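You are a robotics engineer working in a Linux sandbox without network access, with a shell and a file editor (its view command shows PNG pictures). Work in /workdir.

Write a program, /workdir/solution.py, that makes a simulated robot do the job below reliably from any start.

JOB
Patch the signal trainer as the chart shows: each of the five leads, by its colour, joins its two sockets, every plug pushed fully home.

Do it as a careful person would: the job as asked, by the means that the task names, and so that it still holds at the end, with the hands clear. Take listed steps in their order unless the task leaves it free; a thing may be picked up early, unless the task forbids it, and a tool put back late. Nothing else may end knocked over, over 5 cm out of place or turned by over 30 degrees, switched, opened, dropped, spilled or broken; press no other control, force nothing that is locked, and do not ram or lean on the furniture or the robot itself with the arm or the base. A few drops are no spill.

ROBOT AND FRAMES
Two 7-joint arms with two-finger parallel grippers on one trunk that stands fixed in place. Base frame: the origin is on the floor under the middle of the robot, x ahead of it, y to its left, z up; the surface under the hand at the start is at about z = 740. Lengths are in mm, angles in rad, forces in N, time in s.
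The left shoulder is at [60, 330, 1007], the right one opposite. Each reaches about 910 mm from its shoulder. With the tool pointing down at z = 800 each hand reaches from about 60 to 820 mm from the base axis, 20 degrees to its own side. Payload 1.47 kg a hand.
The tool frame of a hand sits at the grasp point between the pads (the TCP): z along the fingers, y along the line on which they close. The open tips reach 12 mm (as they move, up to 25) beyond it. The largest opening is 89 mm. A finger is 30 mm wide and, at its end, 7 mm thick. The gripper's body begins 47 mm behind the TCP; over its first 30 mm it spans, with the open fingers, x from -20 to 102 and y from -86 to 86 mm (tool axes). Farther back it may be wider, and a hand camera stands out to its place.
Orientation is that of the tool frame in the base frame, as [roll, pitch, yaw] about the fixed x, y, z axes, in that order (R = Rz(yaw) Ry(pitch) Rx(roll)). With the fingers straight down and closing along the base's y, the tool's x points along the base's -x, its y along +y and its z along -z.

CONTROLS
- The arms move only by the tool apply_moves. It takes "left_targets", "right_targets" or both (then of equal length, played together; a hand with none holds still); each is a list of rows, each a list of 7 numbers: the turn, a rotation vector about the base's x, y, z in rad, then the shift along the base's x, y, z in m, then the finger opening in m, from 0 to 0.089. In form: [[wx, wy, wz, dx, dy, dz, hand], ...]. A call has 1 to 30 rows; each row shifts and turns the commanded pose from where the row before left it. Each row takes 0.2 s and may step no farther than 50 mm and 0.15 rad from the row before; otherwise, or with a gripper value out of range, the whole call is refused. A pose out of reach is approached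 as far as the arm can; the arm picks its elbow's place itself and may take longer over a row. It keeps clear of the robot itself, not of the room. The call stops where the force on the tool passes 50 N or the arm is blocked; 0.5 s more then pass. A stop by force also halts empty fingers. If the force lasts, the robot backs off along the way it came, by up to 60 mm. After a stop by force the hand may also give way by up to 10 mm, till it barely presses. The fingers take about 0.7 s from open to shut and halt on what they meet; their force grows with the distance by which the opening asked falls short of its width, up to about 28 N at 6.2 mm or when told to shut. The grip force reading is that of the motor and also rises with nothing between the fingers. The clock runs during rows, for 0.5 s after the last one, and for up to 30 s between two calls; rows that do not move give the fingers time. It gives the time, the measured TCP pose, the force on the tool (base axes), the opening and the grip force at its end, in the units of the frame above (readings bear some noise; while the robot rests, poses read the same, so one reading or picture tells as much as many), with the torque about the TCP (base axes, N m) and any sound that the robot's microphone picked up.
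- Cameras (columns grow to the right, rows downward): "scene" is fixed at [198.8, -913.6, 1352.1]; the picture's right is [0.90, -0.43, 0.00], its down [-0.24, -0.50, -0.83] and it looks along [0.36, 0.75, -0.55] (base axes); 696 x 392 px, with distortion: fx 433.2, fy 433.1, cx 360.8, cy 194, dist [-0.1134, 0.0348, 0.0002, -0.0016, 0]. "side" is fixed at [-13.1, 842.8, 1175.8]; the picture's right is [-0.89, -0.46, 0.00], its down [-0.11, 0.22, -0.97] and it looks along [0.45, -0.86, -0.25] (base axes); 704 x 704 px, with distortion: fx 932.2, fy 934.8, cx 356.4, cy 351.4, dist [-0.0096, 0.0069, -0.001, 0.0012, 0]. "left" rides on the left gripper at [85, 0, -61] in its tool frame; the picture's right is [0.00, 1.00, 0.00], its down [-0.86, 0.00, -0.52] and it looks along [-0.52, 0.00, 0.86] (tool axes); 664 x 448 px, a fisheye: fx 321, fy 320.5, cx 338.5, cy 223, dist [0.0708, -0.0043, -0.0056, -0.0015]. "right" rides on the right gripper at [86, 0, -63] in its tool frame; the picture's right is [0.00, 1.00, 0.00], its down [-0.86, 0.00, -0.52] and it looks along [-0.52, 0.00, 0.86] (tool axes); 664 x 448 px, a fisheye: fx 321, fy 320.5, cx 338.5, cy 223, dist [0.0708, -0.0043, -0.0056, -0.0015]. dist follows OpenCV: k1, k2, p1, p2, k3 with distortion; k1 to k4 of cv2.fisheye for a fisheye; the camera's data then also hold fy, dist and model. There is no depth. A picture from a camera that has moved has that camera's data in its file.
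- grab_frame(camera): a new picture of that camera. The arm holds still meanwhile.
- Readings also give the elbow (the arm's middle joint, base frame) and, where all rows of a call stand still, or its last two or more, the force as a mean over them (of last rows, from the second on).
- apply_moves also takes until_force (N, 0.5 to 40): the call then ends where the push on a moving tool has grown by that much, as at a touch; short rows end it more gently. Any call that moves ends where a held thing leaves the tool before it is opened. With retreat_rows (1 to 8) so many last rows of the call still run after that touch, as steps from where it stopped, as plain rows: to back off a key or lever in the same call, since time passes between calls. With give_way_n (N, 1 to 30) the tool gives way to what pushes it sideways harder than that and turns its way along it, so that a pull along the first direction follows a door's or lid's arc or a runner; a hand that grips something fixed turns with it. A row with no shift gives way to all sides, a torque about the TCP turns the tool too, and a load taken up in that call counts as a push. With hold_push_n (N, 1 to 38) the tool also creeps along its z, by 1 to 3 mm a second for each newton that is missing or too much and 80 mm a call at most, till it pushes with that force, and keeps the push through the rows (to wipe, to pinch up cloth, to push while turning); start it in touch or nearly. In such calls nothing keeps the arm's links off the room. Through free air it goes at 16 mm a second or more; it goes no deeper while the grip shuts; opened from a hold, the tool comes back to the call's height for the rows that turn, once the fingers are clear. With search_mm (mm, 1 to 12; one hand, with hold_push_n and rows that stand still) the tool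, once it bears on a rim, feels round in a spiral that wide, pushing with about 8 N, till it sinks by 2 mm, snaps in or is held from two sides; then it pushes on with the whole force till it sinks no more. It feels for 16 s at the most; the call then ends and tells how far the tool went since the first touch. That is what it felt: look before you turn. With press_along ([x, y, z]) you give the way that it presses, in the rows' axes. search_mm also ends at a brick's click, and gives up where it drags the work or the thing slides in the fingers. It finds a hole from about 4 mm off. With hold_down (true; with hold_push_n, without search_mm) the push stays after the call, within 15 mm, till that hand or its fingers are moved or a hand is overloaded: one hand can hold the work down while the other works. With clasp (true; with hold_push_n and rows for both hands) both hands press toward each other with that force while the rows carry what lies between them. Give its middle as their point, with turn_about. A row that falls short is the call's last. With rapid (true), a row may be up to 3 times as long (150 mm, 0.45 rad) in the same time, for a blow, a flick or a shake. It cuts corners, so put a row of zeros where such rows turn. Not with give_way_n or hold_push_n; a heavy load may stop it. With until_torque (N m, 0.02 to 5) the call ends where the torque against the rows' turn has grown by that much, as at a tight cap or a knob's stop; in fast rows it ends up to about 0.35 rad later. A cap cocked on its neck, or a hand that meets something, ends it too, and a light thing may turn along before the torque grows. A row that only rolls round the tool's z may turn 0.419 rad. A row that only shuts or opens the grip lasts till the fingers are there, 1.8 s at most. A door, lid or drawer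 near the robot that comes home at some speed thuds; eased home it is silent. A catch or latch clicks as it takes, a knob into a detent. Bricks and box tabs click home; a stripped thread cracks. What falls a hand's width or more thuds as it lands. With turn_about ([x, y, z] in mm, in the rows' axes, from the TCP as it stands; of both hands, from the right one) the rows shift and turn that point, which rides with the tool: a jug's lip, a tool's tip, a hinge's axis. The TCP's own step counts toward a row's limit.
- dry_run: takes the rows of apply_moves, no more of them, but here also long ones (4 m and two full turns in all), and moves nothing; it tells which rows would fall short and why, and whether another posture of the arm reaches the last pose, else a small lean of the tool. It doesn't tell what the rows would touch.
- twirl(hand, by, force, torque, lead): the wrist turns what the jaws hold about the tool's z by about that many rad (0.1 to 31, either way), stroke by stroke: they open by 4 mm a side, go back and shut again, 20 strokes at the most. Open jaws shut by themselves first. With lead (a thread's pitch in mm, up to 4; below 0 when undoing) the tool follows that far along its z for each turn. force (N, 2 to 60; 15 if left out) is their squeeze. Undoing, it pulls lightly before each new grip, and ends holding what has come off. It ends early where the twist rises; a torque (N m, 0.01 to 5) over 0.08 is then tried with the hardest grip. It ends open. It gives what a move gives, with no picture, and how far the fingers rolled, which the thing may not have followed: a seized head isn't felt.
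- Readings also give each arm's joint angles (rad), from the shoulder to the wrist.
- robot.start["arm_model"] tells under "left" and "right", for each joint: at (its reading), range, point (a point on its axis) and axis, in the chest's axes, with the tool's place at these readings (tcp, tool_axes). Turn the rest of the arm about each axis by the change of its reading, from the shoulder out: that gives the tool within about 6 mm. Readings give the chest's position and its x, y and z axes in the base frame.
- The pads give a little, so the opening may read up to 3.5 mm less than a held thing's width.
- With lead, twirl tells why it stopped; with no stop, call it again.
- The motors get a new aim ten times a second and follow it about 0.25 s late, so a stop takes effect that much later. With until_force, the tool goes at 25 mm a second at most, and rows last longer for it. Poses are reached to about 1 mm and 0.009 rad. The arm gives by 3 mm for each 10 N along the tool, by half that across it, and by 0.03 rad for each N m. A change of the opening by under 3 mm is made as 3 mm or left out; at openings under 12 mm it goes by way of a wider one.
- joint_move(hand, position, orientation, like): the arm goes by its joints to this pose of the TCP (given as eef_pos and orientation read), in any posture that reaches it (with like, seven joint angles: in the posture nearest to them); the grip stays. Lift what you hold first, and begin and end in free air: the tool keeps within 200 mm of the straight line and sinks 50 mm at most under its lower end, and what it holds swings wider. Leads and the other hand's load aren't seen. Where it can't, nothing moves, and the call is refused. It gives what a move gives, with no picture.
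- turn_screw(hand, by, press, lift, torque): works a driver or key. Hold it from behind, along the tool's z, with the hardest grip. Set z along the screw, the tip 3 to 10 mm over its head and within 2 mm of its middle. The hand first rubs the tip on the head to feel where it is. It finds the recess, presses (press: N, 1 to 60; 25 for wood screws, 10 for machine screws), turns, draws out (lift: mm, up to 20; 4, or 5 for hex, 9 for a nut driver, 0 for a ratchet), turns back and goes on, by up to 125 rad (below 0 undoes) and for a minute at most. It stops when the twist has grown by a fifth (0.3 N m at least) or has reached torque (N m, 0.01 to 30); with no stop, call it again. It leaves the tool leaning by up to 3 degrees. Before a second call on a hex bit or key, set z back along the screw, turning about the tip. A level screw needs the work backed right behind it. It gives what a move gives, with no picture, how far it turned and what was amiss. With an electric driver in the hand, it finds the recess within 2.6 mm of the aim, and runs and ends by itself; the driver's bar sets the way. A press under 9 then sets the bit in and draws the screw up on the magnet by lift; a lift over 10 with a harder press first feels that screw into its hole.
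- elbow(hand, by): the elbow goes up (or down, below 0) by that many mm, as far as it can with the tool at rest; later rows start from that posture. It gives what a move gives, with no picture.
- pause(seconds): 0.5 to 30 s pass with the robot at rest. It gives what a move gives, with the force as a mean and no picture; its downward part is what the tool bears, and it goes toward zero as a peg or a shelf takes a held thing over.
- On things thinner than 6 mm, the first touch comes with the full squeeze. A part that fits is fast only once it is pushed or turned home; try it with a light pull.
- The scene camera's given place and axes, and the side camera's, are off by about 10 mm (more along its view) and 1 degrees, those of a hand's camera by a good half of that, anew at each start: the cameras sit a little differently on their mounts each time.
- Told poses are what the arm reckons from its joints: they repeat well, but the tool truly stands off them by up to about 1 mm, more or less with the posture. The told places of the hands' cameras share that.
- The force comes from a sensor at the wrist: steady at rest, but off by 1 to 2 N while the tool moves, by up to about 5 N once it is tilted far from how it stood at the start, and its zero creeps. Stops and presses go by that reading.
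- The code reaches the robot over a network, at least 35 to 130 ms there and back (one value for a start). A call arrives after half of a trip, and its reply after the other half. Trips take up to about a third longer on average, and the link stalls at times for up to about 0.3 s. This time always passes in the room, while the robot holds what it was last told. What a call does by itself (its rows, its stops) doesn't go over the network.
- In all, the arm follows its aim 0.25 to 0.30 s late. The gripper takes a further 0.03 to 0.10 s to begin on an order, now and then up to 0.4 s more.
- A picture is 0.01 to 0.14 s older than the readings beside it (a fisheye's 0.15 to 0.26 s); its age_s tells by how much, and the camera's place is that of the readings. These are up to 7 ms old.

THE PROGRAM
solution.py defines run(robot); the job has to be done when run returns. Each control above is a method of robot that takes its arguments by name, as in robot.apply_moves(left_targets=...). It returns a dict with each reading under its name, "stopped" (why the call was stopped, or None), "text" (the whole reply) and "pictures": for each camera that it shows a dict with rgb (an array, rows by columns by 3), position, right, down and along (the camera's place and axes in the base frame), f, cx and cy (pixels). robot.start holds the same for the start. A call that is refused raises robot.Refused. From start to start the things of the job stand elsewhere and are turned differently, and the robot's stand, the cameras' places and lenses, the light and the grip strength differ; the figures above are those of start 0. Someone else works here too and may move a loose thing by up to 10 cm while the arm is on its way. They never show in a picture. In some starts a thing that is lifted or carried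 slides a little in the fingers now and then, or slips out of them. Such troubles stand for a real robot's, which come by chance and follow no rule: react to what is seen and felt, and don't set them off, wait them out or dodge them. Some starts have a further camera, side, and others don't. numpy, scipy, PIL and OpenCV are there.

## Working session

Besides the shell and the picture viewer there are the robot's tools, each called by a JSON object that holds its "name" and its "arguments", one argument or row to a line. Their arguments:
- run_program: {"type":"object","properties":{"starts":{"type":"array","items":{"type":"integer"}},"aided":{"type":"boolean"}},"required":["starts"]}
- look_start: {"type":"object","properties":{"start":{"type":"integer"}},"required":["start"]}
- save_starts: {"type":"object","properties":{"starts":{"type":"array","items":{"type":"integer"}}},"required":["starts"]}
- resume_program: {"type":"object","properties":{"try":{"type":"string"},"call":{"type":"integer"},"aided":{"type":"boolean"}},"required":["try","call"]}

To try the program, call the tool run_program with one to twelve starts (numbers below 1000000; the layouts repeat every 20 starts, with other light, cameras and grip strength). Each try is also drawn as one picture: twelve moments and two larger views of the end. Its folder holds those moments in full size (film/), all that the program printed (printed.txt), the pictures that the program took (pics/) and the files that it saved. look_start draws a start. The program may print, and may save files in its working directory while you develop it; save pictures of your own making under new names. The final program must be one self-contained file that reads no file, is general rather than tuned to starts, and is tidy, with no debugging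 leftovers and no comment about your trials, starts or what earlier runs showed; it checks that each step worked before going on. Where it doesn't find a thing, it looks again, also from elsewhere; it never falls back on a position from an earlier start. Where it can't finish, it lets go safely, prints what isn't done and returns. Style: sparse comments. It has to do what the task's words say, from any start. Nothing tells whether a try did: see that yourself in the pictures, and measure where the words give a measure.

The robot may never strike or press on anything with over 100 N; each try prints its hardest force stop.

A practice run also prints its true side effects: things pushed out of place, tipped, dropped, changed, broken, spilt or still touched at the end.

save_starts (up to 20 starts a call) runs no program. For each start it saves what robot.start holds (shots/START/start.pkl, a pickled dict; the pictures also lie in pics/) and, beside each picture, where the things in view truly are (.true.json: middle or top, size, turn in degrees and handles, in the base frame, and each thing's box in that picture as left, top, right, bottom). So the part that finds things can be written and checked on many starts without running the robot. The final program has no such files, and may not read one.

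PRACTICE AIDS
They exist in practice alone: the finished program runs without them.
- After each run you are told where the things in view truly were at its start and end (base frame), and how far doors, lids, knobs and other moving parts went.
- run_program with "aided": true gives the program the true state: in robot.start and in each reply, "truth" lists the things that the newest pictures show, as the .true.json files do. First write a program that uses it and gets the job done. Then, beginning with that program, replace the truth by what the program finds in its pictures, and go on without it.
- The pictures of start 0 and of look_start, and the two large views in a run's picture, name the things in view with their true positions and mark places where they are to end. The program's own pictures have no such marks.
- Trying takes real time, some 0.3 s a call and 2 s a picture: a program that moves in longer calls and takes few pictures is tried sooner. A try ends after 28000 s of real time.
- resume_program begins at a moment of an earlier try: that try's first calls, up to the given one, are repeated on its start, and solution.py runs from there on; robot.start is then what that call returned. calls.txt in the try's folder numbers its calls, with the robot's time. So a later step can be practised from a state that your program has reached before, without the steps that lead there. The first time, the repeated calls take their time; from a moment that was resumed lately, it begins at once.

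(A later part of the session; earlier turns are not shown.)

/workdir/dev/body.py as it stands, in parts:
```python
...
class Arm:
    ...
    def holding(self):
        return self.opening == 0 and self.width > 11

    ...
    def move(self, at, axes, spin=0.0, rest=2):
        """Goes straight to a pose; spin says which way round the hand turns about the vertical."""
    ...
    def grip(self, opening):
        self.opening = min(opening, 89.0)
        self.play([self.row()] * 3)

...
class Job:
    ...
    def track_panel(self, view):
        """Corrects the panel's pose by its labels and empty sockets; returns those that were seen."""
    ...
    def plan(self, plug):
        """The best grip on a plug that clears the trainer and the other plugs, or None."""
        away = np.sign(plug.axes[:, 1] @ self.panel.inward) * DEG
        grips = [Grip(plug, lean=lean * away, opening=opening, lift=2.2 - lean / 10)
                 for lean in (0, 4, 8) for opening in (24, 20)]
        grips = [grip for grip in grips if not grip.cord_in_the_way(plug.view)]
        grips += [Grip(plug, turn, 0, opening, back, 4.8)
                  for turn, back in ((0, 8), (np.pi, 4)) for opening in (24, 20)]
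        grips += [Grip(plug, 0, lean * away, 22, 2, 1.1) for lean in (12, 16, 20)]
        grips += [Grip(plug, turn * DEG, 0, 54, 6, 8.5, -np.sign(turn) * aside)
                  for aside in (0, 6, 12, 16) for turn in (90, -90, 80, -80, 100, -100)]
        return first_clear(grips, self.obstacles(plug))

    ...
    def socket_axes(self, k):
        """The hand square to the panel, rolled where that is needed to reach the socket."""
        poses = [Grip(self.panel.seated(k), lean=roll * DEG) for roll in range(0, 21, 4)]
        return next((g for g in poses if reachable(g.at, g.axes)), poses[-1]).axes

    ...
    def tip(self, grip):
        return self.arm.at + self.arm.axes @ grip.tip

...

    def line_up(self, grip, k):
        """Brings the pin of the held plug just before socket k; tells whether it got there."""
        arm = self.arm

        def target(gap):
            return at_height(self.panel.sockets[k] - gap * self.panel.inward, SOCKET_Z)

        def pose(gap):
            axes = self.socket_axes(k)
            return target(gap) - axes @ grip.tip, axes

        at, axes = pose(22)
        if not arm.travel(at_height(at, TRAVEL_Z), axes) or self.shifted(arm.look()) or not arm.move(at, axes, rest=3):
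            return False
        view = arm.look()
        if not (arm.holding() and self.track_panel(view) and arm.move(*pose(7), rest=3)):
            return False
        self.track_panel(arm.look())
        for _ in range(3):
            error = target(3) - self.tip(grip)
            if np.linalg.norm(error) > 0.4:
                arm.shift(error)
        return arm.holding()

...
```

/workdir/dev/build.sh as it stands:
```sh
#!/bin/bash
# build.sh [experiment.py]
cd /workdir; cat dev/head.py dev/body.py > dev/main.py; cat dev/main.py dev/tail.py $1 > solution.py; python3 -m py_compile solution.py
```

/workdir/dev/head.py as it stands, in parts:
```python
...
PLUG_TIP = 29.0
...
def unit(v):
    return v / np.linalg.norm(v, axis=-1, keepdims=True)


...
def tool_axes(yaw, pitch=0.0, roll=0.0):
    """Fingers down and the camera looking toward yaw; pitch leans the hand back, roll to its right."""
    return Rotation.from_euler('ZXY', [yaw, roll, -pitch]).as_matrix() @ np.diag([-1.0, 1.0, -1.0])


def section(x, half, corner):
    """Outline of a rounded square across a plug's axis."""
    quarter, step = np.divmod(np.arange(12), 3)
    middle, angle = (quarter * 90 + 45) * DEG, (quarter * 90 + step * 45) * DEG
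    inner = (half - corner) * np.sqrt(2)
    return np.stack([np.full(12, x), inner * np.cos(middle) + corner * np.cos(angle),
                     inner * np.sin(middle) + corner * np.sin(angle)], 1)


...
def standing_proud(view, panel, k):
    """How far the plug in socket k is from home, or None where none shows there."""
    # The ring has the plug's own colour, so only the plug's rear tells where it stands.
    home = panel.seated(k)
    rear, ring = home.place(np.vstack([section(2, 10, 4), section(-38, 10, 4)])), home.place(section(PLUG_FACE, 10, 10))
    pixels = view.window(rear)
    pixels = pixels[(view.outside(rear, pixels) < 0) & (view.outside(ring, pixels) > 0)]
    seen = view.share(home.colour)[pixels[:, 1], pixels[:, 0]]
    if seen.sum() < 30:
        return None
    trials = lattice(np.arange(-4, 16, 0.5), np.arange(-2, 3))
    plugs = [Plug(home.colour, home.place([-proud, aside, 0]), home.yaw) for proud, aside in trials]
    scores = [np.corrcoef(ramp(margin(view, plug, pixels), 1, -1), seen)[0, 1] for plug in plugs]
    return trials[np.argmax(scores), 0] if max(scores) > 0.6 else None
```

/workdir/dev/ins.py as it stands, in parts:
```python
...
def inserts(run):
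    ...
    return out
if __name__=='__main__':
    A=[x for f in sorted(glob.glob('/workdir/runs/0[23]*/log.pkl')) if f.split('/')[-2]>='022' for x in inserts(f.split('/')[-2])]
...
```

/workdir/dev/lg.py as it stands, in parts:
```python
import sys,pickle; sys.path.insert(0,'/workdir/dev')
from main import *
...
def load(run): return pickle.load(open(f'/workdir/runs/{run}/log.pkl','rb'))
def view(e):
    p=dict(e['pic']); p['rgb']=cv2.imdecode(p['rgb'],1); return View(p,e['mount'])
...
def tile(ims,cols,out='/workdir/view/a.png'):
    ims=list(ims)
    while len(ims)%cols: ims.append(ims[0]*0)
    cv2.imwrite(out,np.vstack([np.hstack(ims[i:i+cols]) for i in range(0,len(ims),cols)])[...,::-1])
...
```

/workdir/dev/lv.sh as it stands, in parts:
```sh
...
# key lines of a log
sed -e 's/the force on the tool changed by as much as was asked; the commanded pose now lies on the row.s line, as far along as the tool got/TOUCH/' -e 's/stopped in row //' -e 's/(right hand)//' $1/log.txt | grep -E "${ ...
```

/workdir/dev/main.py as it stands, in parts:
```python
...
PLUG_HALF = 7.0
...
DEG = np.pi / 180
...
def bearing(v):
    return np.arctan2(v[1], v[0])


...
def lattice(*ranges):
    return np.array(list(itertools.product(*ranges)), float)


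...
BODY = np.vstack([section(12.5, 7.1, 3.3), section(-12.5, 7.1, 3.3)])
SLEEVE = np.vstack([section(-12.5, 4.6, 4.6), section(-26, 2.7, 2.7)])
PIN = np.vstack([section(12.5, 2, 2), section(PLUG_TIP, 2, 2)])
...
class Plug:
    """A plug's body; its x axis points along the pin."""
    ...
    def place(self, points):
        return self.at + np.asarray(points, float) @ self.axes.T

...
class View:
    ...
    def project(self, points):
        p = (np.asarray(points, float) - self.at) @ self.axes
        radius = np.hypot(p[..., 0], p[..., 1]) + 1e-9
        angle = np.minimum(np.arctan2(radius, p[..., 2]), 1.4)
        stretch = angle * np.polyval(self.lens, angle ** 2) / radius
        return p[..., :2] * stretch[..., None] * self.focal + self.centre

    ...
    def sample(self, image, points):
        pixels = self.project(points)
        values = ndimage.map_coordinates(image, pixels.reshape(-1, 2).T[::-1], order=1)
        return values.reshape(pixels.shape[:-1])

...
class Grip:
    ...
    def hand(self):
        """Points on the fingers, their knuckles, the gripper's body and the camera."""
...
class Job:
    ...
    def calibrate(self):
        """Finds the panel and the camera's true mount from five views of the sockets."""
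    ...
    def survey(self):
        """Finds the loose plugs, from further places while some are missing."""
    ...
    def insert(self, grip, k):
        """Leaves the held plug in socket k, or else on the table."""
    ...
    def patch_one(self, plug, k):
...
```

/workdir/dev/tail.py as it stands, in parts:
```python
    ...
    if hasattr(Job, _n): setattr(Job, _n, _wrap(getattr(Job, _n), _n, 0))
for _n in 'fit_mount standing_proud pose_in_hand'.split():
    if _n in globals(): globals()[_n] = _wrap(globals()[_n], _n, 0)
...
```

```bash
cd /workdir; cat > dev/t_hand.py <<'EOF'
import sys; sys.path.insert(0,'/workdir/dev')
from lg import *
from ins import inserts
import glob
data=[]
for f in sorted(glob.glob('/workdir/runs/0[23]*/log.pkl')):
    run=f.split('/')[-2]
    if run<'025' or run[:3] in('026','027'): continue
    L=load(run)
    for a in inserts(run):
        if len(a['pics'])==3:
            a['e']=[L[i] for i in a['pics']]; data.append(a)
pickle.dump(data,open('/workdir/dev/hand.pkl','wb')); print(len(data))
EOF
python3 dev/t_hand.py; cat > dev/t_hand2.py <<'EOF'
import sys; sys.path.insert(0,'/workdir/dev')
from lg import *
D=pickle.load(open('/workdir/dev/hand.pkl','rb'))
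def held(e,pitch=0,dx=0,dz=0):
    c,h=e['grip']; ax=e['axes']
    x=ax@np.array([-np.cos(4*DEG),0,-np.sin(4*DEG)])
    return c,h,x
def draw(a,j=1):
    e=a['e'][j]; v=view(e); c,h=e['grip']; ax=e['axes']
    p=Plug(c,e['at']+ax@h,bearing(-ax[:,0]))
    im=cv2.resize(v.rgb,None,fx=3,fy=3,interpolation=cv2.INTER_CUBIC); im=(255*(im/255)**.65).astype(np.uint8)
    for P in BODY,SLEEVE,PIN:
        q=((v.project(p.place(P))+.5)*3-.5).astype(np.int32); cv2.polylines(im,[cv2.convexHull(q)],True,(255,0,255),1)
    m=((v.project(p.at)+.5)*3).astype(int); im=np.ascontiguousarray(im[m[1]-190:m[1]+130,m[0]-100:m[0]+100][::-1,::-1])
    cv2.putText(im,f"{a['run'][:3]}_{a['run'][9:]} {a['search'] and a['search'][2]}",(3,14),0,.5,(255,255,0),1); return im
if __name__=='__main__':
    odd=[a for a in D if a['search'] and abs(a['search'][2])>2.6]
    rng=np.random.default_rng(0); norm=[D[i] for i in rng.choice(len(D),18-len(odd),replace=False)]
    tile([draw(a) for a in odd+norm],6)
EOF
python3 dev/t_hand2.py
```

```text
516
```

View /workdir/view/a.png

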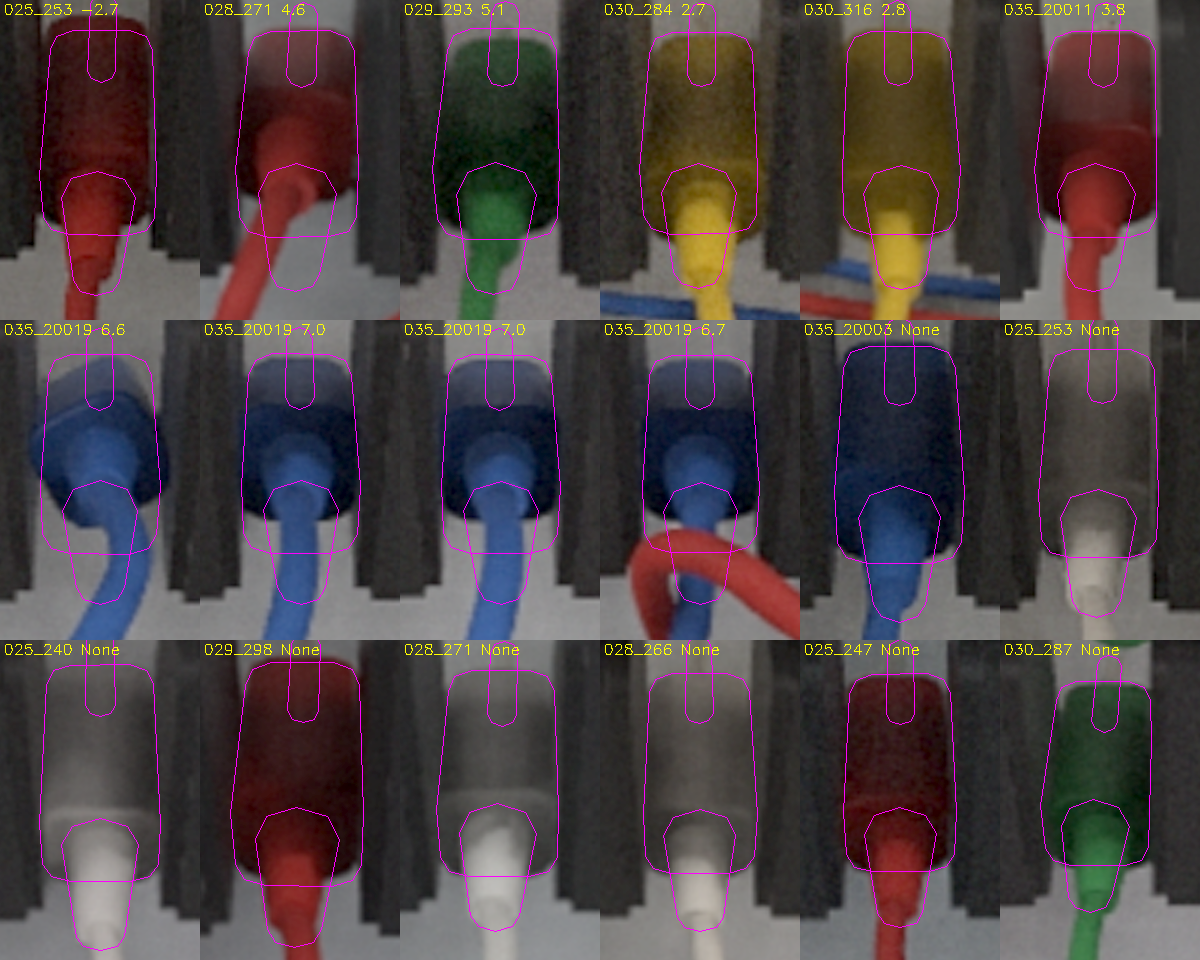

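```bash
cd /workdir; cat > dev/t_hand3.py <<'EOF'
import sys; sys.path.insert(0,'/workdir/dev')
from t_hand2 import *
def tipped(points, angle):
    pivot = np.array([12.5, 0, -PLUG_HALF])
    return Rotation.from_euler('y', angle).apply(np.asarray(points, float) - pivot) + pivot
def droop(view, plug, full=False):
    nose = [[12.5, y, 7.1] for y in (-3.8, -2.5, 2.5, 3.8)]
    heel = [[-12.5, side * y, z] for side in (-1, 1) for y, z in ((4.4, -7.0), (5.2, -6.8), (6.0, -6.2))]
    level = np.log(view.image.min(2) + 0.15)
    outward = np.repeat([[0, 0, 0.9], [0, 0, -0.9]], [len(nose), len(heel)], 0)
    trials = lattice(np.arange(-8, 25, 2) * DEG, np.arange(-4, 4.1, 0.5))
    edges = np.array([plug.place(tipped(nose + heel, a) + [s, 0, 0]) for a, s in trials])
    step = (view.sample(level, edges + outward) - view.sample(level, edges - outward)).clip(-.3, 0.4)
    score = step.mean(1) - 0.004 * np.abs(trials[:, 1])
    i = score.argmax(); flat = score[np.abs(trials[:,0]) < 5*DEG].max()
    return trials[i, 0] / DEG, trials[i, 1], score[i], score[i]-flat
if __name__=='__main__':
    R=[]
    for a in D:
        r=[]
        for j in 1,2:
            e=a['e'][j]; c,h=e['grip']; r.append(droop(view(e),Plug(c,e['at']+e['axes']@h,bearing(-e['axes'][:,0]))))
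        R.append(r)
    R=np.array(R); pickle.dump(R,open('/workdir/dev/R.pkl','wb'))
    for j in 0,1: print(np.unique(R[:,j,0].round(),return_counts=True))
    np.set_printoptions(precision=2)
    for i,(a,r) in enumerate(zip(D,R)):
        if r[:,0].max()>7 or (a['search'] and abs(a['search'][2])>2.6): print(i,a['run'],a['colour'],a['w'],a['search'],a['snap'],r.ravel())
EOF
python3 dev/t_hand3.py
```

```text
(array([-8., -6., -4., -2.,  0.,  2.,  4.,  6.,  8., 10., 12., 14., 18., 22.]), array([  2,   3,  23,  55, 190, 161,  42,  17,  13,   2,   3,   1,   3,   1]))
(array([-8., -6., -4., -2.,  0.,  2.,  4.,  6.,  8., 10., 12., 18., 22.]), array([ 6, 28, 48, 45, 78, 84, 65, 69, 58, 31,  2,  1,  1]))
8 025_start240 white 14.4 None True [-2.    0.5   0.31  0.   10.   -4.    0.22  0.01]
9 025_start240 white 14.4 None True [ 0.    0.    0.18  0.   10.   -4.    0.14  0.01]
10 025_start243 red 14.4 None True [12.   -2.5   0.37  0.01  4.    0.    0.37  0.  ]
11 025_start243 red 14.8 None True [ 8.   -2.5   0.32  0.    4.    0.    0.35  0.  ]
12 025_start243 blue 14.4 [5.1, 0.1, 0.4] True [ 6.   -1.    0.36  0.    8.   -2.5   0.39  0.01]
13 025_start243 blue 14.4 None True [ 4.   -0.5   0.34  0.    8.   -4.    0.38  0.01]
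14 025_start243 green 14.4 None True [ 8.   -1.5   0.38  0.    6.   -0.5   0.37  0.  ]
15 025_start243 green 14.4 None True [ 8.   -2.5   0.38  0.    8.   -3.    0.38  0.  ]
16 025_start243 yellow 14.4 None True [ 6.   -1.5   0.39  0.    8.   -2.    0.36  0.01]
17 025_start243 yellow 14.4 None True [12.   -3.5   0.38  0.01 10.   -3.    0.38  0.01]
18 025_start243 white 14.4 [5.6, 0.4, 0.4] True [ 4.    0.    0.28  0.   12.   -4.    0.24  0.06]
31 025_start253 red 14.4 [13.2, -2.3, -2.7] True [-4.    3.    0.37  0.    0.    2.5   0.27  0.  ]
38 025_start253 white 14.4 None True [ 2.   -1.    0.29  0.    8.   -3.5   0.24  0.01]
65 025_start258 yellow 17.2 None True [ 8.   -2.    0.38  0.01  8.   -2.    0.35  0.03]
68 025_start258 white 14.4 None True [ 0.    0.    0.3   0.   10.   -4.    0.25  0.03]
69 025_start258 white 14.4 None True [ 4.   -1.    0.23  0.   10.   -4.    0.15  0.01]
79 025_start259 white 14.4 None True [ 8.   -3.5   0.12  0.02  8.   -4.    0.12  0.04]
95 028_start261 green 14.5 None True [ 0.    0.    0.4   0.    8.   -3.5   0.24  0.01]
96 028_start261 yellow 14.5 None True [ 0.    0.    0.4   0.    8.   -4.    0.28  0.02]
99 028_start261 white 14.5 None True [ 0.    0.    0.3   0.    8.   -3.5   0.18  0.03]
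101 028_start262 red 17.1 None True [10.   -3.5   0.37  0.01  8.   -3.    0.35  0.03]
107 028_start262 yellow 17.7 None True [ 8.   -3.5   0.36  0.01  6.   -2.5   0.36  0.01]
111 028_start263 red 14.8 [3.8, 0.7, 0.0] True [ 2.    0.    0.4   0.   10.   -4.    0.28  0.  ]
114 028_start263 green 14.4 None True [ 2.    0.    0.4   0.   10.   -4.    0.24  0.01]
117 028_start263 yellow 14.4 None True [ 0.    0.    0.4   0.    8.   -4.    0.28  0.04]
127 028_start264 yellow 14.4 None True [ 0.    0.    0.4   0.   10.   -4.    0.28  0.01]
140 028_start269 red 14.4 [5.8, -1.2, 0.2] True [ 4.    0.    0.38  0.   10.   -2.5   0.27  0.03]
142 028_start269 blue 14.4 None True [ 8.   -2.5   0.39  0.   10.   -3.5   0.23  0.03]
144 028_start269 green 14.4 None True [ 4.    0.    0.35  0.   10.   -3.    0.25  0.02]
147 028_start269 yellow 14.4 None True [ 0.    0.5   0.4   0.    8.   -3.5   0.32  0.04]
159 028_start271 red 14.3 [3.9, -1.0, 4.6] False [14.   -1.5   0.39  0.19 18.   -4.    0.28  0.04]
161 028_start273 red 17.2 None True [ 4.   -2.    0.39  0.    8.   -4.    0.36  0.07]
167 028_start273 yellow 17.2 None True [ 8.   -2.5   0.38  0.01 10.   -4.    0.28  0.09]
174 028_start276 green 14.3 None True [ 0.    0.    0.4   0.    8.   -4.    0.26  0.02]
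177 028_start276 yellow 14.3 None True [ 0.    0.    0.4   0.    8.   -2.5   0.31  0.  ]
181 028_start278 red 14.9 None True [ 0.    0.    0.4   0.    8.   -3.    0.27  0.02]
185 028_start278 yellow 17.1 None True [10.   -3.5   0.38  0.02 10.   -4.    0.32  0.11]
186 028_start278 green 14.3 [5.6, 0.3, 0.6] True [ 2.    0.    0.4   0.    8.   -3.    0.26  0.02]
188 028_start278 white 14.3 None True [ 2.   -1.5   0.26  0.    8.   -4.    0.23  0.  ]
193 028_start279 green 14.4 None True [ 0.    0.    0.4   0.    8.   -4.    0.26  0.02]
194 028_start279 green 14.4 None True [ 0.    0.    0.4   0.    8.   -4.    0.28  0.01]
196 028_start279 yellow 14.4 None True [ 0.    0.    0.4   0.    8.   -4.    0.28  0.05]
202 029_start280 red 14.4 None True [ 4.    0.    0.4   0.    8.   -3.    0.29  0.02]
204 029_start280 yellow 14.4 None True [ 2.    0.    0.4   0.   10.   -3.5   0.29  0.02]
206 029_start280 green 14.4 None True [ 4.    0.    0.4   0.    8.   -1.5   0.29  0.  ]
208 029_start280 white 14.4 None True [ 0.    0.    0.31  0.    8.   -3.5   0.27  0.01]
210 029_start283 red 14.4 [4.9, 0.6, 0.4] True [ 2.    0.    0.4   0.    8.   -2.5   0.29  0.02]
211 029_start283 blue 14.4 None True [ 2.    0.    0.4   0.   10.   -4.    0.27  0.03]
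213 029_start283 red 14.4 None True [ 0.    0.    0.4   0.   10.   -3.5   0.3   0.02]
215 029_start283 green 14.4 None True [ 2.    0.    0.4   0.    8.   -4.    0.24  0.02]
216 029_start283 yellow 14.4 None True [ 4.    0.    0.4   0.   10.   -4.    0.28  0.04]
217 029_start283 yellow 14.4 [4.7, 0.4, 0.1] True [ 4.    0.    0.38  0.   10.   -4.    0.27  0.05]
221 029_start286 red 14.4 None True [ 0.    0.    0.4   0.    8.   -4.    0.29  0.03]
223 029_start286 blue 14.4 None True [ 0.    0.    0.4   0.    8.   -3.5   0.26  0.01]
231 029_start291 red 14.3 [4.5, -0.8, 1.8] True [ 6.   -1.5   0.39  0.01 10.   -4.    0.34  0.11]
237 029_start291 yellow 17.3 None True [ 8.   -2.5   0.39  0.01 10.   -4.    0.35  0.08]
241 029_start293 green 14.3 [5.3, -1.0, 5.1] True [ 8.   -3.5   0.39  0.08 10.   -4.    0.38  0.23]
261 029_start298 red 14.4 None True [ 2.    0.    0.4   0.    8.   -2.    0.27  0.  ]
266 029_start298 white 14.4 None True [-2.    0.    0.28  0.    8.   -4.    0.23  0.01]
267 029_start298 white 14.4 None True [-2.    0.    0.26  0.    8.   -4.    0.22  0.04]
272 029_start299 red 17.3 [5.6, 0.9, 1.6] True [12.   -4.    0.37  0.05  6.   -0.5   0.31  0.  ]
281 030_start281 red 17.2 None True [ 4.   -1.5   0.39  0.   10.   -4.    0.29  0.03]
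291 030_start282 red 17.3 None True [ 6.   -2.5   0.39  0.02 10.   -4.    0.36  0.11]
297 030_start282 yellow 17.3 None True [ 6.   -1.5   0.39  0.01 12.   -4.    0.31  0.12]
305 030_start284 green 14.8 None True [ 2.   -0.5   0.4   0.    8.   -3.    0.35  0.01]
306 030_start284 yellow 14.4 [11.7, 2.1, 2.7] True [-4.    0.    0.39  0.    4.   -4.    0.34  0.  ]
310 030_start285 red 14.3 None True [ 2.    0.    0.4   0.    8.   -4.    0.23  0.  ]
313 030_start285 red 14.3 [5.2, 0.5, -0.3] True [ 0.    0.    0.4   0.   10.   -4.    0.24  0.02]
321 030_start287 red 14.3 None True [ 2.    0.    0.4   0.    8.   -3.    0.27  0.03]
330 030_start288 red 14.7 [5.4, -0.1, 0.4] True [ 0.    0.    0.4   0.   10.   -4.    0.23  0.02]
335 030_start288 green 14.4 None True [-2.    0.    0.4   0.    8.   -4.    0.27  0.  ]
336 030_start288 yellow 14.4 None True [ 2.    0.    0.4   0.   10.   -3.5   0.25  0.  ]
339 030_start288 white 14.4 None True [ 0.    0.    0.27  0.    8.   -4.    0.21  0.03]
346 030_start289 white 14.3 None True [ 0.    0.    0.27  0.    8.   -4.    0.2   0.01]
347 030_start289 white 14.3 None True [ 8.   -3.5   0.19  0.    8.   -3.5   0.17  0.03]
348 030_start289 red 14.3 None True [ 2.    0.    0.4   0.    8.   -2.5   0.26  0.02]
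358 030_start290 red 14.4 None True [ 0.    0.    0.4   0.    8.   -2.5   0.31  0.01]
359 030_start290 blue 14.4 None True [ 0.    0.    0.4   0.    8.   -4.    0.23  0.02]
362 030_start292 red 14.4 [4.7, 1.1, 0.0] True [ 6.   -2.    0.38  0.    8.   -3.    0.28  0.04]
364 030_start292 blue 14.8 None True [ 0.    0.    0.4   0.    8.   -3.5   0.22  0.04]
375 030_start294 green 14.4 None True [ 2.    0.    0.4   0.    8.   -3.5   0.27  0.01]
379 030_start294 white 14.4 None True [ 2.   -1.5   0.31  0.    8.   -4.    0.24  0.02]
392 030_start316 blue 14.4 None True [ 8.    0.    0.4   0.01 10.    0.    0.28  0.  ]
398 030_start316 yellow 14.4 [7.1, 0.2, 2.8] True [-2.   0.   0.4  0.  -2.   0.   0.4  0. ]
403 031_start285 blue 14.3 None True [ 2.    0.    0.4   0.    8.   -3.    0.28  0.05]
404 031_start285 red 14.3 None True [ 0.    0.    0.4   0.    8.   -4.    0.22  0.01]
413 031_start292 blue 14.4 None True [ 2.   -1.5   0.39  0.    8.   -3.5   0.3   0.03]
414 031_start292 blue 14.8 None True [ 2.   -0.5   0.4   0.    8.   -4.    0.24  0.01]
416 031_start292 green 14.4 None True [ 4.   -2.    0.38  0.    8.   -4.    0.23  0.03]
432 035_start20003 blue 14.4 None True [ 2.    0.    0.4   0.   10.   -4.    0.25  0.04]
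435 035_start20003 green 14.4 None True [ 2.    0.    0.4   0.   10.   -4.    0.26  0.06]
439 035_start20003 white 14.4 None True [ 8.   -4.    0.25  0.01  8.   -4.    0.25  0.04]
465 035_start20009 yellow 14.9 None True [ 0.    0.    0.4   0.    8.   -4.    0.28  0.02]
469 035_start20009 red 14.5 None True [ 2.    0.    0.4   0.    8.   -2.5   0.35  0.  ]
470 035_start20009 blue 14.5 None True [ 2.    0.    0.4   0.    8.   -2.5   0.28  0.02]
472 035_start20011 red 14.4 [5.1, -0.9, 3.8] True [ 6.   -1.    0.4   0.   -2.    4.    0.26  0.  ]
481 035_start20019 red 14.4 None True [ 0.    0.    0.4   0.    8.   -2.    0.33  0.  ]
482 035_start20019 blue 14.4 None True [ 2.    0.    0.4   0.    8.   -3.    0.27  0.01]
483 035_start20019 blue 17.3 [3.3, -1.1, 6.6] False [22.   -4.    0.27  0.14 10.    4.    0.29  0.15]
484 035_start20019 blue 14.4 [3.7, -1.6, 7.0] False [18.   -3.5   0.39  0.15  6.    4.    0.33  0.  ]
485 035_start20019 blue 14.4 [3.4, 0.2, 7.0] False [18.   -4.    0.38  0.15  6.    4.    0.32  0.01]
493 035_start20019 blue 14.4 [7.2, 1.1, 1.0] None [ 2.    3.    0.36  0.   10.   -2.    0.18  0.01]
495 035_start20019 blue 14.4 [3.7, -1.1, 6.7] False [18.   -4.    0.38  0.15 22.    1.5   0.18  0.  ]
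515 035_start7000 white 14.4 None True [-4.    0.5   0.2   0.    8.   -4.    0.15  0.03]
```

```bash
cd /workdir; cp dev/head.py dev/head_035.py; cp dev/body.py dev/body_035.py; python3 - <<'EOF'
h = open('dev/head.py').read(); s = open('dev/body.py').read()
def rep(old, new):
    global h, s
    assert (h + s).count(old) == 1, old
    h, s = h.replace(old, new), s.replace(old, new)

rep('''def section(x, half, corner):''', '''def nose_down(angle):
    return Rotation.from_euler('y', angle).as_matrix()


def tipped(points, angle, slide):
    """Points of a plug that is tipped over its front edge and slid along the table."""
    edge = np.array([12.5, 0, -PLUG_HALF])
    return (np.asarray(points) - edge) @ nose_down(angle).T + edge + [slide, 0, 0]


def section(x, half, corner):''')

rep('''    return trials[np.argmax(scores), 0] if max(scores) > 0.6 else None
''', '''    return trials[np.argmax(scores), 0] if max(scores) > 0.6 else None


def find_droop(view, at, axes):
    """(angle, slide) of a held plug whose outline is clearly nose down from the pose expected, else zeros."""
    top = [[12.5, y, 7.1] for y in (-3.8, -2.5, 2.5, 3.8)]
    heel = [[-12.5, side * y, z] for side in (-1, 1) for y, z in ((4.4, -7.0), (5.2, -6.8), (6.0, -6.2))]
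    trials = lattice(np.arange(-8, 19, 2) * DEG, np.arange(-4, 4.1, 0.5))
    edges = at + np.array([tipped(top + heel, *trial) for trial in trials]) @ axes.T
    outward = np.outer([0.9] * len(top) + [-0.9] * len(heel), axes[:, 2])
    light = np.log(view.image.min(2) + 0.15)
    steps = view.sample(light, edges + outward) - view.sample(light, edges - outward)
    scores = steps.clip(-0.3, 0.4).mean(1) - 0.004 * np.abs(trials[:, 1])
    return trials[scores.argmax()] if scores.max() > scores[trials[:, 0] < 5 * DEG].max() + 0.1 else (0.0, 0.0)
''')

rep('''    def line_up(self, grip, k):
        """Brings the pin of the held plug just before socket k; tells whether it got there."""
        arm = self.arm
''', '''    def allow_for_droop(self, grip, view):
        """A stiff cord may have held the plug's rear off the table; returns the angle by which it then hangs."""
        along = unit(grip.tip - grip.held)
        axes = np.stack([along, [0, 1, 0], np.cross(along, [0, 1, 0])], 1)
        angle, slide = find_droop(view, self.arm.at + self.arm.axes @ grip.held, self.arm.axes @ axes)
        grip.held, grip.tip = grip.held + tipped([[0, 0, 0], [PLUG_TIP, 0, 0]], angle, slide) @ axes.T
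        return angle

    def line_up(self, grip, k):
        """Brings the pin of the held plug just before socket k; tells whether it got there."""
        arm = self.arm
''')
rep('''        def pose(gap):
            axes = self.socket_axes(k)
''', '''        def pose(gap, droop=0.0):
            axes = self.socket_axes(k) @ nose_down(-droop)
''')
rep('''        if not (arm.holding() and self.track_panel(view) and arm.move(*pose(7), rest=3)):
            return False
''', '''        if not (arm.holding() and self.track_panel(view)):
            return False
        if not arm.move(*pose(7, self.allow_for_droop(grip, view)), rest=3):
            return False
''')
rep("0, 54, 6, 8.5,", "0, 54, 6, 10.5,")
open('dev/head.py', 'w').write(h); open('dev/body.py', 'w').write(s)
EOF
sed -i "s/'fit_mount standing_proud pose_in_hand'/'fit_mount standing_proud find_droop'/" dev/tail.py; sed -n 60,100p dev/tail.py; dev/build.sh
cat > dev/t_hand4.py <<'EOF'
import sys,types; sys.path.insert(0,'/workdir/dev')
from t_hand2 import *
np.set_printoptions(precision=2)
for i,a in enumerate(D):
    e=a['e'][1]; c,h=e['grip']
    g=types.SimpleNamespace(held=h.copy(),tip=h+tool_axes(0,4*DEG).T@[PLUG_TIP,0,0]); t0=g.tip.copy()
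    j=types.SimpleNamespace(arm=types.SimpleNamespace(at=e['at'],axes=e['axes']))
    ang=Job.allow_for_droop(j,g,view(e))
    if ang or np.abs(g.tip-t0).max()>1e-6: print(a['run'],a['colour'],a['search'],round(ang/DEG),e['axes']@(g.tip-t0), (tool_axes(0,4*DEG)@nose_down(-ang))@unit(g.tip-g.held))
EOF
python3 dev/t_hand4.py
```

```text
    global _F, MOST_TRIES
    MOST_TRIES = 17
    _F = open('log.txt', 'w'); _J[0] = j = Job(_Spy(robot))
    try: (_experiment if '_experiment' in globals() else Job.work)(j)
    except Exception: _P(_tb.format_exc()); print('EXCEPTION', _tb.format_exc()[-300:])
    finally: _pk.dump(_LOG, open('log.pkl', 'wb')); _P('END', j.home, j.tries); print(len(j.home), list(j.tries.values()))
028_start271 red [3.9, -1.0, 4.6] 14 [-0.29  0.04 -4.2 ] [1. 0. 0.]
035_start20019 blue [3.7, -1.6, 7.0] 18 [-2.15 -0.28 -5.43] [1. 0. 0.]
035_start20019 blue [3.4, 0.2, 7.0] 18 [-2.62 -0.38 -5.44] [ 1.  0. -0.]
035_start20019 blue [3.7, -1.1, 6.7] 18 [-2.64 -0.25 -5.44] [1. 0. 0.]
```

```bash
cd /workdir; sed -i 's/np.arange(-8, 19, 2) \* DEG/np.arange(-8, 23, 2) * DEG/' dev/head.py dev/body.py; dev/build.sh; python3 dev/t_hand4.py
```

```text
028_start271 red [3.9, -1.0, 4.6] 14 [-0.29  0.04 -4.2 ] [1. 0. 0.]
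035_start20019 blue [3.3, -1.1, 6.6] 22 [-2.57 -0.33 -6.69] [1. 0. 0.]
035_start20019 blue [3.7, -1.6, 7.0] 18 [-2.15 -0.28 -5.43] [1. 0. 0.]
035_start20019 blue [3.4, 0.2, 7.0] 18 [-2.62 -0.38 -5.44] [ 1.  0. -0.]
035_start20019 blue [3.7, -1.1, 6.7] 18 [-2.64 -0.25 -5.44] [1. 0. 0.]
```

{"name": "run_program", "arguments": {
  "starts": [20019,20020,7000,283]
}}

```text
start 20019: the program ran to its end; ended at 808 s after 413 calls; force stops 0; side effects: none; picture: runs/036_start20019/film.png
truly, at the start (base frame, mm): red patch lead middle [511.0, -122.0, 743.0]; red patch plug middle [516.0, 66.0, 747.0], turned -5.0 degrees; red patch plug middle [505.0, -310.0, 747.0], turned 178.0 degrees; blue patch lead middle [520.0, -265.0, 743.0]; blue patch plug middle [525.0, -77.0, 747.0], turned -173.0 degrees; blue patch plug middle [516.0, -453.0, 747.0], turned -10.0 degrees; yellow patch lead middle [373.0, -230.0, 743.0]; yellow patch plug middle [373.0, -42.0, 747.0], turned -19.0 degrees; yellow patch plug middle [373.0, -418.0, 747.0], turned -165.0 degrees; green patch lead middle [428.0, -221.0, 743.0]; green patch plug middle [430.0, -33.0, 747.0], turned 179.0 degrees; green patch plug middle [427.0, -409.0, 747.0], turned 5.0 degrees; white patch lead middle [320.0, -213.0, 743.0]; white patch plug middle [306.0, -26.0, 747.0], turned 9.0 degrees; white patch plug middle [334.0, -401.0, 747.0], turned 178.0 degrees; brass thumb nut middle [369.0, 68.0, 747.0], turned -90.0 degrees
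truly, at the end (base frame, mm): red patch lead middle [477.0, -162.0, 767.0]; red patch plug middle [550.0, -48.0, 786.0], turned 33.0 degrees; red patch plug middle [577.0, -256.0, 786.0], turned 119.0 degrees; blue patch lead middle [504.0, -186.0, 762.0]; blue patch plug middle [554.0, -82.0, 786.0], turned -83.0 degrees; blue patch plug middle [581.0, -291.0, 786.0], turned 101.0 degrees; yellow patch lead middle [465.0, -182.0, 765.0]; yellow patch plug middle [563.0, -152.0, 786.0], turned -72.0 degrees; yellow patch plug middle [568.0, -186.0, 786.0], turned -124.0 degrees; green patch lead middle [482.0, -284.0, 764.0]; green patch plug middle [572.0, -221.0, 786.0], turned -18.0 degrees; green patch plug middle [585.0, -325.0, 786.0], turned -175.0 degrees; white patch lead middle [491.0, -388.0, 765.0]; white patch plug middle [590.0, -360.0, 786.0], turned 150.0 degrees; white patch plug middle [594.0, -395.0, 786.0], turned 115.0 degrees; signal trainer middle [634.0, -196.0, 795.0], turned -83.0 degrees
10 [3, 3, 2, 2, 2]

start 20020: the program ran to its end; ended at 790 s after 393 calls; force stops 0; side effects: none; picture: runs/036_start20020/film.png
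truly, at the start (base frame, mm): red patch lead middle [484.0, -252.0, 743.0]; red patch plug middle [478.0, -64.0, 747.0], turned -32.0 degrees; red patch plug middle [499.0, -438.0, 747.0], turned -147.0 degrees; blue patch lead middle [503.0, -242.0, 744.0]; blue patch plug middle [512.0, -63.0, 747.0], turned -151.0 degrees; blue patch plug middle [463.0, -417.0, 747.0], turned -122.0 degrees; yellow patch lead middle [390.0, -176.0, 743.0]; yellow patch plug middle [415.0, 11.0, 747.0], turned 4.0 degrees; yellow patch plug middle [366.0, -362.0, 747.0], turned 155.0 degrees; green patch lead middle [408.0, -276.0, 743.0]; green patch plug middle [420.0, -89.0, 747.0], turned 138.0 degrees; green patch plug middle [401.0, -464.0, 747.0], turned 33.0 degrees; white patch lead middle [320.0, -231.0, 743.0]; white patch plug middle [330.0, -44.0, 747.0], turned 2.0 degrees; white patch plug middle [310.0, -419.0, 747.0], turned 171.0 degrees; brass thumb nut middle [369.0, 18.0, 747.0], turned -90.0 degrees
truly, at the end (base frame, mm): red patch lead middle [511.0, -211.0, 764.0]; red patch plug middle [547.0, -122.0, 786.0], turned -79.0 degrees; red patch plug middle [573.0, -331.0, 786.0], turned 100.0 degrees; blue patch lead middle [518.0, -252.0, 764.0]; blue patch plug middle [552.0, -157.0, 786.0], turned -81.0 degrees; blue patch plug middle [577.0, -366.0, 786.0], turned 100.0 degrees; yellow patch lead middle [461.0, -255.0, 765.0]; yellow patch plug middle [560.0, -227.0, 786.0], turned -31.0 degrees; yellow patch plug middle [564.0, -262.0, 786.0], turned 117.0 degrees; green patch lead middle [478.0, -359.0, 763.0]; green patch plug middle [568.0, -296.0, 786.0], turned 0.0 degrees; green patch plug middle [581.0, -401.0, 786.0], turned 151.0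 degrees; white patch lead middle [486.0, -462.0, 765.0]; white patch plug middle [585.0, -435.0, 786.0], turned -154.0 degrees; white patch plug middle [590.0, -470.0, 786.0], turned 157.0 degrees; signal trainer middle [631.0, -271.0, 795.0], turned -83.0 degrees
10 [2, 3, 2, 2, 2]

start 7000: the program ran to its end; ended at 756 s after 391 calls; force stops 0; side effects: none; picture: runs/036_start7000/film.png
truly, at the start (base frame, mm): red patch lead middle [484.0, -251.0, 743.0]; red patch plug middle [478.0, -64.0, 747.0], turned -32.0 degrees; red patch plug middle [499.0, -438.0, 747.0], turned -147.0 degrees; blue patch lead middle [503.0, -242.0, 744.0]; blue patch plug middle [512.0, -63.0, 747.0], turned -151.0 degrees; blue patch plug middle [463.0, -417.0, 747.0], turned -122.0 degrees; yellow patch lead middle [390.0, -175.0, 743.0]; yellow patch plug middle [415.0, 11.0, 747.0], turned 4.0 degrees; yellow patch plug middle [366.0, -362.0, 747.0], turned 155.0 degrees; green patch lead middle [408.0, -276.0, 743.0]; green patch plug middle [420.0, -89.0, 747.0], turned 138.0 degrees; green patch plug middle [401.0, -464.0, 747.0], turned 33.0 degrees; white patch lead middle [321.0, -231.0, 743.0]; white patch plug middle [330.0, -43.0, 747.0], turned 2.0 degrees; white patch plug middle [310.0, -419.0, 747.0], turned 171.0 degrees; brass thumb nut middle [369.0, 18.0, 747.0], turned -90.0 degrees
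truly, at the end (base frame, mm): red patch lead middle [512.0, -211.0, 764.0]; red patch plug middle [548.0, -122.0, 786.0], turned -79.0 degrees; red patch plug middle [573.0, -331.0, 786.0], turned 100.0 degrees; blue patch lead middle [518.0, -252.0, 763.0]; blue patch plug middle [552.0, -157.0, 786.0], turned -81.0 degrees; blue patch plug middle [577.0, -365.0, 786.0], turned 100.0 degrees; yellow patch lead middle [461.0, -255.0, 765.0]; yellow patch plug middle [560.0, -226.0, 786.0], turned 42.0 degrees; yellow patch plug middle [564.0, -261.0, 786.0], turned 121.0 degrees; green patch lead middle [478.0, -359.0, 763.0]; green patch plug middle [569.0, -296.0, 786.0], turned 27.0 degrees; green patch plug middle [582.0, -400.0, 786.0], turned 143.0 degrees; white patch lead middle [486.0, -462.0, 765.0]; white patch plug middle [586.0, -435.0, 786.0], turned -146.0 degrees; white patch plug middle [590.0, -470.0, 786.0], turned -114.0 degrees; signal trainer middle [631.0, -271.0, 795.0], turned -83.0 degrees
10 [2, 3, 2, 2, 2]

start 283: the program ran to its end; ended at 740 s after 379 calls; force stops 0; side effects: none; picture: runs/036_start283/film.png
truly, at the start (base frame, mm): red patch lead middle [625.0, -148.0, 743.0]; red patch plug middle [665.0, 36.0, 747.0], turned -9.0 degrees; red patch plug middle [584.0, -331.0, 747.0], turned 0.0 degrees; blue patch lead middle [572.0, -251.0, 743.0]; blue patch plug middle [564.0, -63.0, 747.0], turned 109.0 degrees; blue patch plug middle [582.0, -439.0, 747.0], turned 92.0 degrees; yellow patch lead middle [453.0, -132.0, 743.0]; yellow patch plug middle [424.0, 54.0, 747.0], turned 12.0 degrees; yellow patch plug middle [480.0, -317.0, 747.0], turned -177.0 degrees; green patch lead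 middle [506.0, -212.0, 743.0]; green patch plug middle [508.0, -24.0, 747.0], turned 178.0 degrees; green patch plug middle [504.0, -400.0, 747.0], turned 5.0 degrees; white patch lead middle [411.0, -218.0, 743.0]; white patch plug middle [419.0, -30.0, 747.0], turned 2.0 degrees; white patch plug middle [403.0, -406.0, 747.0], turned 172.0 degrees; brass thumb nut middle [469.0, 68.0, 747.0], turned -90.0 degrees
truly, at the end (base frame, mm): red patch lead middle [613.0, -175.0, 763.0]; red patch plug middle [651.0, -87.0, 786.0], turned -79.0 degrees; red patch plug middle [670.0, -296.0, 786.0], turned 100.0 degrees; blue patch lead middle [622.0, -214.0, 765.0]; blue patch plug middle [655.0, -122.0, 786.0], turned -82.0 degrees; blue patch plug middle [673.0, -331.0, 786.0], turned 98.0 degrees; yellow patch lead middle [561.0, -218.0, 765.0]; yellow patch plug middle [661.0, -191.0, 786.0], turned -43.0 degrees; yellow patch plug middle [664.0, -226.0, 786.0], turned -117.0 degrees; green patch lead middle [574.0, -320.0, 763.0]; green patch plug middle [667.0, -261.0, 786.0], turned -51.0 degrees; green patch plug middle [676.0, -366.0, 786.0], turned 121.0 degrees; white patch lead middle [579.0, -424.0, 765.0]; white patch plug middle [679.0, -401.0, 786.0], turned 80.0 degrees; white patch plug middle [682.0, -436.0, 786.0], turned -165.0 degrees; signal trainer middle [730.0, -238.0, 795.0], turned -85.0 degrees
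10 [3, 2, 2, 2, 2]
```

```bash
cd /workdir; f() { sed "s/{'until_force': \([0-9.]*\)}/u\1/; s/stopped in row/S/; s/(right hand): //; s/the force on the tool changed by as much as was asked.*/touch/; s/^ *//" | cut -c1-150; }; grep -h "find_droop" runs/036_*/log.txt | tr -s ' ' | sort | uniq -c; grep -h -A26 "find_droop = \[ *0\.[1-9]" runs/036_*/log.txt | f; for r in runs/036_*; do grep -B8 "< take.*w=54" $r/log.txt | f; done
```

```text
     40  < find_droop = [0.00, 0.00] 
#55 t99 r n1 [ 505.9 -104.4  791.3] F [ 0.   0.1 -0.1] w 54.5 J [ 0.7 -0.2 -2.4] u6 
#56 t101 r n8 [ 505.  -105.7  776. ] F [-0.1  0.  -0.1] w 54.5 J [ 0.7 -0.2 -2.4] u2.5 
#57 t102 r n3 [ 505.  -105.7  776. ] F [ 0.   0.  -0.1] w 44.5 J [ 0.7 -0.2 -2.4]  
#58 t104 r n3 [ 505.  -105.7  776. ] F [ 0.   0.  -0.1] w 40.5 J [ 0.7 -0.2 -2.4]  
#59 t106 r n3 [ 505.  -105.7  776. ] F [ 0.   0.1 -0.1] w 36.5 J [ 0.7 -0.2 -2.4]  
#60 t107 r n3 [ 505.  -105.7  776. ] F [ 0.   0.2 -0.1] w 32.5 J [ 0.7 -0.2 -2.4]  
#61 t108 r n3 [ 505.  -105.7  776. ] F [ 0.   0.1 -0.2] w 28.5 J [ 0.7 -0.2 -2.4]  
#62 t110 r n3 [ 505.  -105.8  776. ] F [-0.   0.1 -0. ] w 26.5 J [ 0.7 -0.2 -2.4]  
< take = True Grip(sq=False,turn=-90,lean=0,w=54,z=775.6,held=[-0.2  0.  27.4]) 
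#121 t222 r n8 [629.  -27.  780.5] F [-0.8 -0.1 -0.2] w 54.4 J [-0.1  0.8 -1.9] u2.5 S 7 touch
#122 t223 r n2 [629.4 -27.3 781.6] F [-3.6  0.3 -0.8] w 54.4 J [-0.1  0.8 -1.9]  
#123 t224 r n3 [629.5 -27.9 782.7] F [-2.   0.9 -0.1] w 44.4 J [-0.1  0.8 -1.9]  
#124 t226 r n3 [629.5 -28.  782.4] F [-2.2  0.3  0.8] w 39.2 J [-0.1  0.8 -1.9]  
#125 t227 r n3 [629.6 -27.8 782.4] F [-2.6  0.   0.3] w 35.1 J [-0.1  0.8 -1.9]  
#126 t228 r n3 [629.6 -27.7 782.5] F [-2.7  0.1  0.1] w 32.6 J [-0.1  0.8 -1.9]  
#127 t229 r n3 [629.4 -27.5 782.6] F [-2.5 -0.   0.3] w 28.5 J [-0.1  0.8 -1.9]  
#128 t231 r n3 [629.7 -27.5 782.6] F [-2.4  0.1  0.1] w 0.0 J [-0.1  0.8 -1.9]  
< take = False Grip(sq=False,turn=-80,lean=0,w=54,z=775.6,held=[-12.7   0.   35.6]) 
#54 t94 r n1 [ 506.6 -104.5  792.2] F [-0.1  0.1  0.2] w 54.4 J [ 0.7 -0.3 -2.4] u6 
#55 t96 r n8 [ 505.6 -104.5  774.7] F [ 0.1  0.6 -0.3] w 54.4 J [ 0.7 -0.2 -2.4] u2.5 
#56 t97 r n3 [ 505.9 -104.3  775. ] F [ 0.1  0.3 -0.2] w 44.4 J [ 0.7 -0.2 -2.4]  
#57 t99 r n3 [ 505.9 -104.3  775. ] F [-0.   0.1 -0.2] w 40.4 J [ 0.7 -0.2 -2.4]  
#58 t100 r n3 [ 505.9 -104.3  775. ] F [-0.   0.1 -0.2] w 36.4 J [ 0.7 -0.2 -2.4]  
#59 t101 r n3 [ 505.9 -104.3  775.1] F [-0.1  0.2  0. ] w 32.4 J [ 0.7 -0.2 -2.4]  
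#60 t103 r n3 [ 506. -104.  776.] F [-0.2  0.6  1.7] w 28.8 J [ 0.7 -0.2 -2.4]  
#61 t105 r n3 [ 506.2 -104.1  776.5] F [-0.3  0.1  2.4] w 25.9 J [ 0.7 -0.2 -2.4]  
< take = True Grip(sq=False,turn=-90,lean=0,w=54,z=775.6,held=[ 0.   0.  27.9]) 
```

```bash
cd /workdir; cat > dev/x_droop.py <<'EOF'

def _experiment(j):
    j.calibrate(); j.arm.opening = 24.0; j.filled = {7, 8}; j.home = {7, 8}; j.survey()
    j.patch_one([p for p in j.lying if p.colour == 'blue'][0], 2)
    j.survey()
EOF
dev/build.sh dev/x_droop.py; sed -n '97p;152p' runs/035_start20019/calls.txt
```

```text
97 185.2 s grab_frame
152 306.1 s grab_frame
```

{"name": "resume_program", "arguments": {
  "try": "035_start20019",
  "call": 96
}}

```text
start 20019: the program ran to its end; ended at 275 s after 46 calls; force stops 0; side effects: none; picture: runs/037_start20019/film.png
truly, at the start (base frame, mm): red patch lead middle [511.0, -122.0, 743.0]; red patch plug middle [516.0, 66.0, 747.0], turned -5.0 degrees; red patch plug middle [505.0, -310.0, 747.0], turned 178.0 degrees; blue patch lead middle [520.0, -265.0, 743.0]; blue patch plug middle [525.0, -77.0, 747.0], turned -173.0 degrees; blue patch plug middle [516.0, -453.0, 747.0], turned -10.0 degrees; yellow patch lead middle [373.0, -230.0, 743.0]; yellow patch plug middle [373.0, -42.0, 747.0], turned -19.0 degrees; yellow patch plug middle [373.0, -418.0, 747.0], turned -165.0 degrees; green patch lead middle [428.0, -221.0, 743.0]; green patch plug middle [430.0, -33.0, 747.0], turned 179.0 degrees; green patch plug middle [427.0, -409.0, 747.0], turned 5.0 degrees; white patch lead middle [320.0, -213.0, 743.0]; white patch plug middle [306.0, -26.0, 747.0], turned 9.0 degrees; white patch plug middle [334.0, -401.0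, 747.0], turned 178.0 degrees; brass thumb nut middle [369.0, 68.0, 747.0], turned -90.0 degrees
truly, at the end (base frame, mm): red patch lead middle [478.0, -155.0, 753.0]; red patch plug middle [507.0, 14.0, 747.0], turned -19.0 degrees; red patch plug middle [576.0, -256.0, 786.0], turned -121.0 degrees; blue patch lead middle [505.0, -204.0, 754.0]; blue patch plug middle [481.0, -133.0, 748.0], turned 55.0 degrees; blue patch plug middle [581.0, -291.0, 786.0], turned -96.0 degrees; yellow patch lead middle [373.0, -230.0, 743.0]; yellow patch plug middle [373.0, -42.0, 747.0], turned -19.0 degrees; yellow patch plug middle [373.0, -418.0, 747.0], turned -165.0 degrees; green patch lead middle [428.0, -221.0, 743.0]; green patch plug middle [430.0, -33.0, 747.0], turned 178.0 degrees; green patch plug middle [427.0, -409.0, 747.0], turned 6.0 degrees; white patch lead middle [320.0, -213.0, 743.0]; white patch plug middle [306.0, -26.0, 747.0], turned 9.0 degrees; white patch plug middle [334.0, -401.0, 747.0], turned 178.0 degrees; signal trainer middle [634.0, -196.0, 795.0], turned -83.0 degrees
2 [0, 1, 0, 0, 0]
```

{"name": "resume_program", "arguments": {
  "try": "035_start20019",
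  "call": 151
}}

```text
start 20019: the program ran to its end; ended at 380 s after 48 calls; force stops 0; side effects: none; picture: runs/038_start20019/film.png
truly, at the start (base frame, mm): red patch lead middle [511.0, -122.0, 743.0]; red patch plug middle [516.0, 66.0, 747.0], turned -5.0 degrees; red patch plug middle [505.0, -310.0, 747.0], turned 178.0 degrees; blue patch lead middle [520.0, -265.0, 743.0]; blue patch plug middle [525.0, -77.0, 747.0], turned -173.0 degrees; blue patch plug middle [516.0, -453.0, 747.0], turned -10.0 degrees; yellow patch lead middle [373.0, -230.0, 743.0]; yellow patch plug middle [373.0, -42.0, 747.0], turned -19.0 degrees; yellow patch plug middle [373.0, -418.0, 747.0], turned -165.0 degrees; green patch lead middle [428.0, -221.0, 743.0]; green patch plug middle [430.0, -33.0, 747.0], turned 179.0 degrees; green patch plug middle [427.0, -409.0, 747.0], turned 5.0 degrees; white patch lead middle [320.0, -213.0, 743.0]; white patch plug middle [306.0, -26.0, 747.0], turned 9.0 degrees; white patch plug middle [334.0, -401.0, 747.0], turned 178.0 degrees; brass thumb nut middle [369.0, 68.0, 747.0], turned -90.0 degrees
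truly, at the end (base frame, mm): red patch lead middle [478.0, -155.0, 753.0]; red patch plug middle [507.0, 14.0, 747.0], turned -19.0 degrees; red patch plug middle [577.0, -256.0, 786.0], turned -154.0 degrees; blue patch lead middle [501.0, -182.0, 761.0]; blue patch plug middle [554.0, -82.0, 786.0], turned -83.0 degrees; blue patch plug middle [581.0, -290.0, 786.0], turned -92.0 degrees; yellow patch lead middle [373.0, -230.0, 743.0]; yellow patch plug middle [373.0, -42.0, 747.0], turned -19.0 degrees; yellow patch plug middle [373.0, -418.0, 747.0], turned -165.0 degrees; green patch lead middle [428.0, -221.0, 743.0]; green patch plug middle [430.0, -33.0, 747.0], turned 178.0 degrees; green patch plug middle [427.0, -409.0, 747.0], turned 6.0 degrees; white patch lead middle [320.0, -213.0, 743.0]; white patch plug middle [306.0, -26.0, 747.0], turned 9.0 degrees; white patch plug middle [334.0, -401.0, 747.0], turned 178.0 degrees; signal trainer middle [634.0, -195.0, 795.0], turned -83.0 degrees
3 [0, 1, 0, 0, 0]
```

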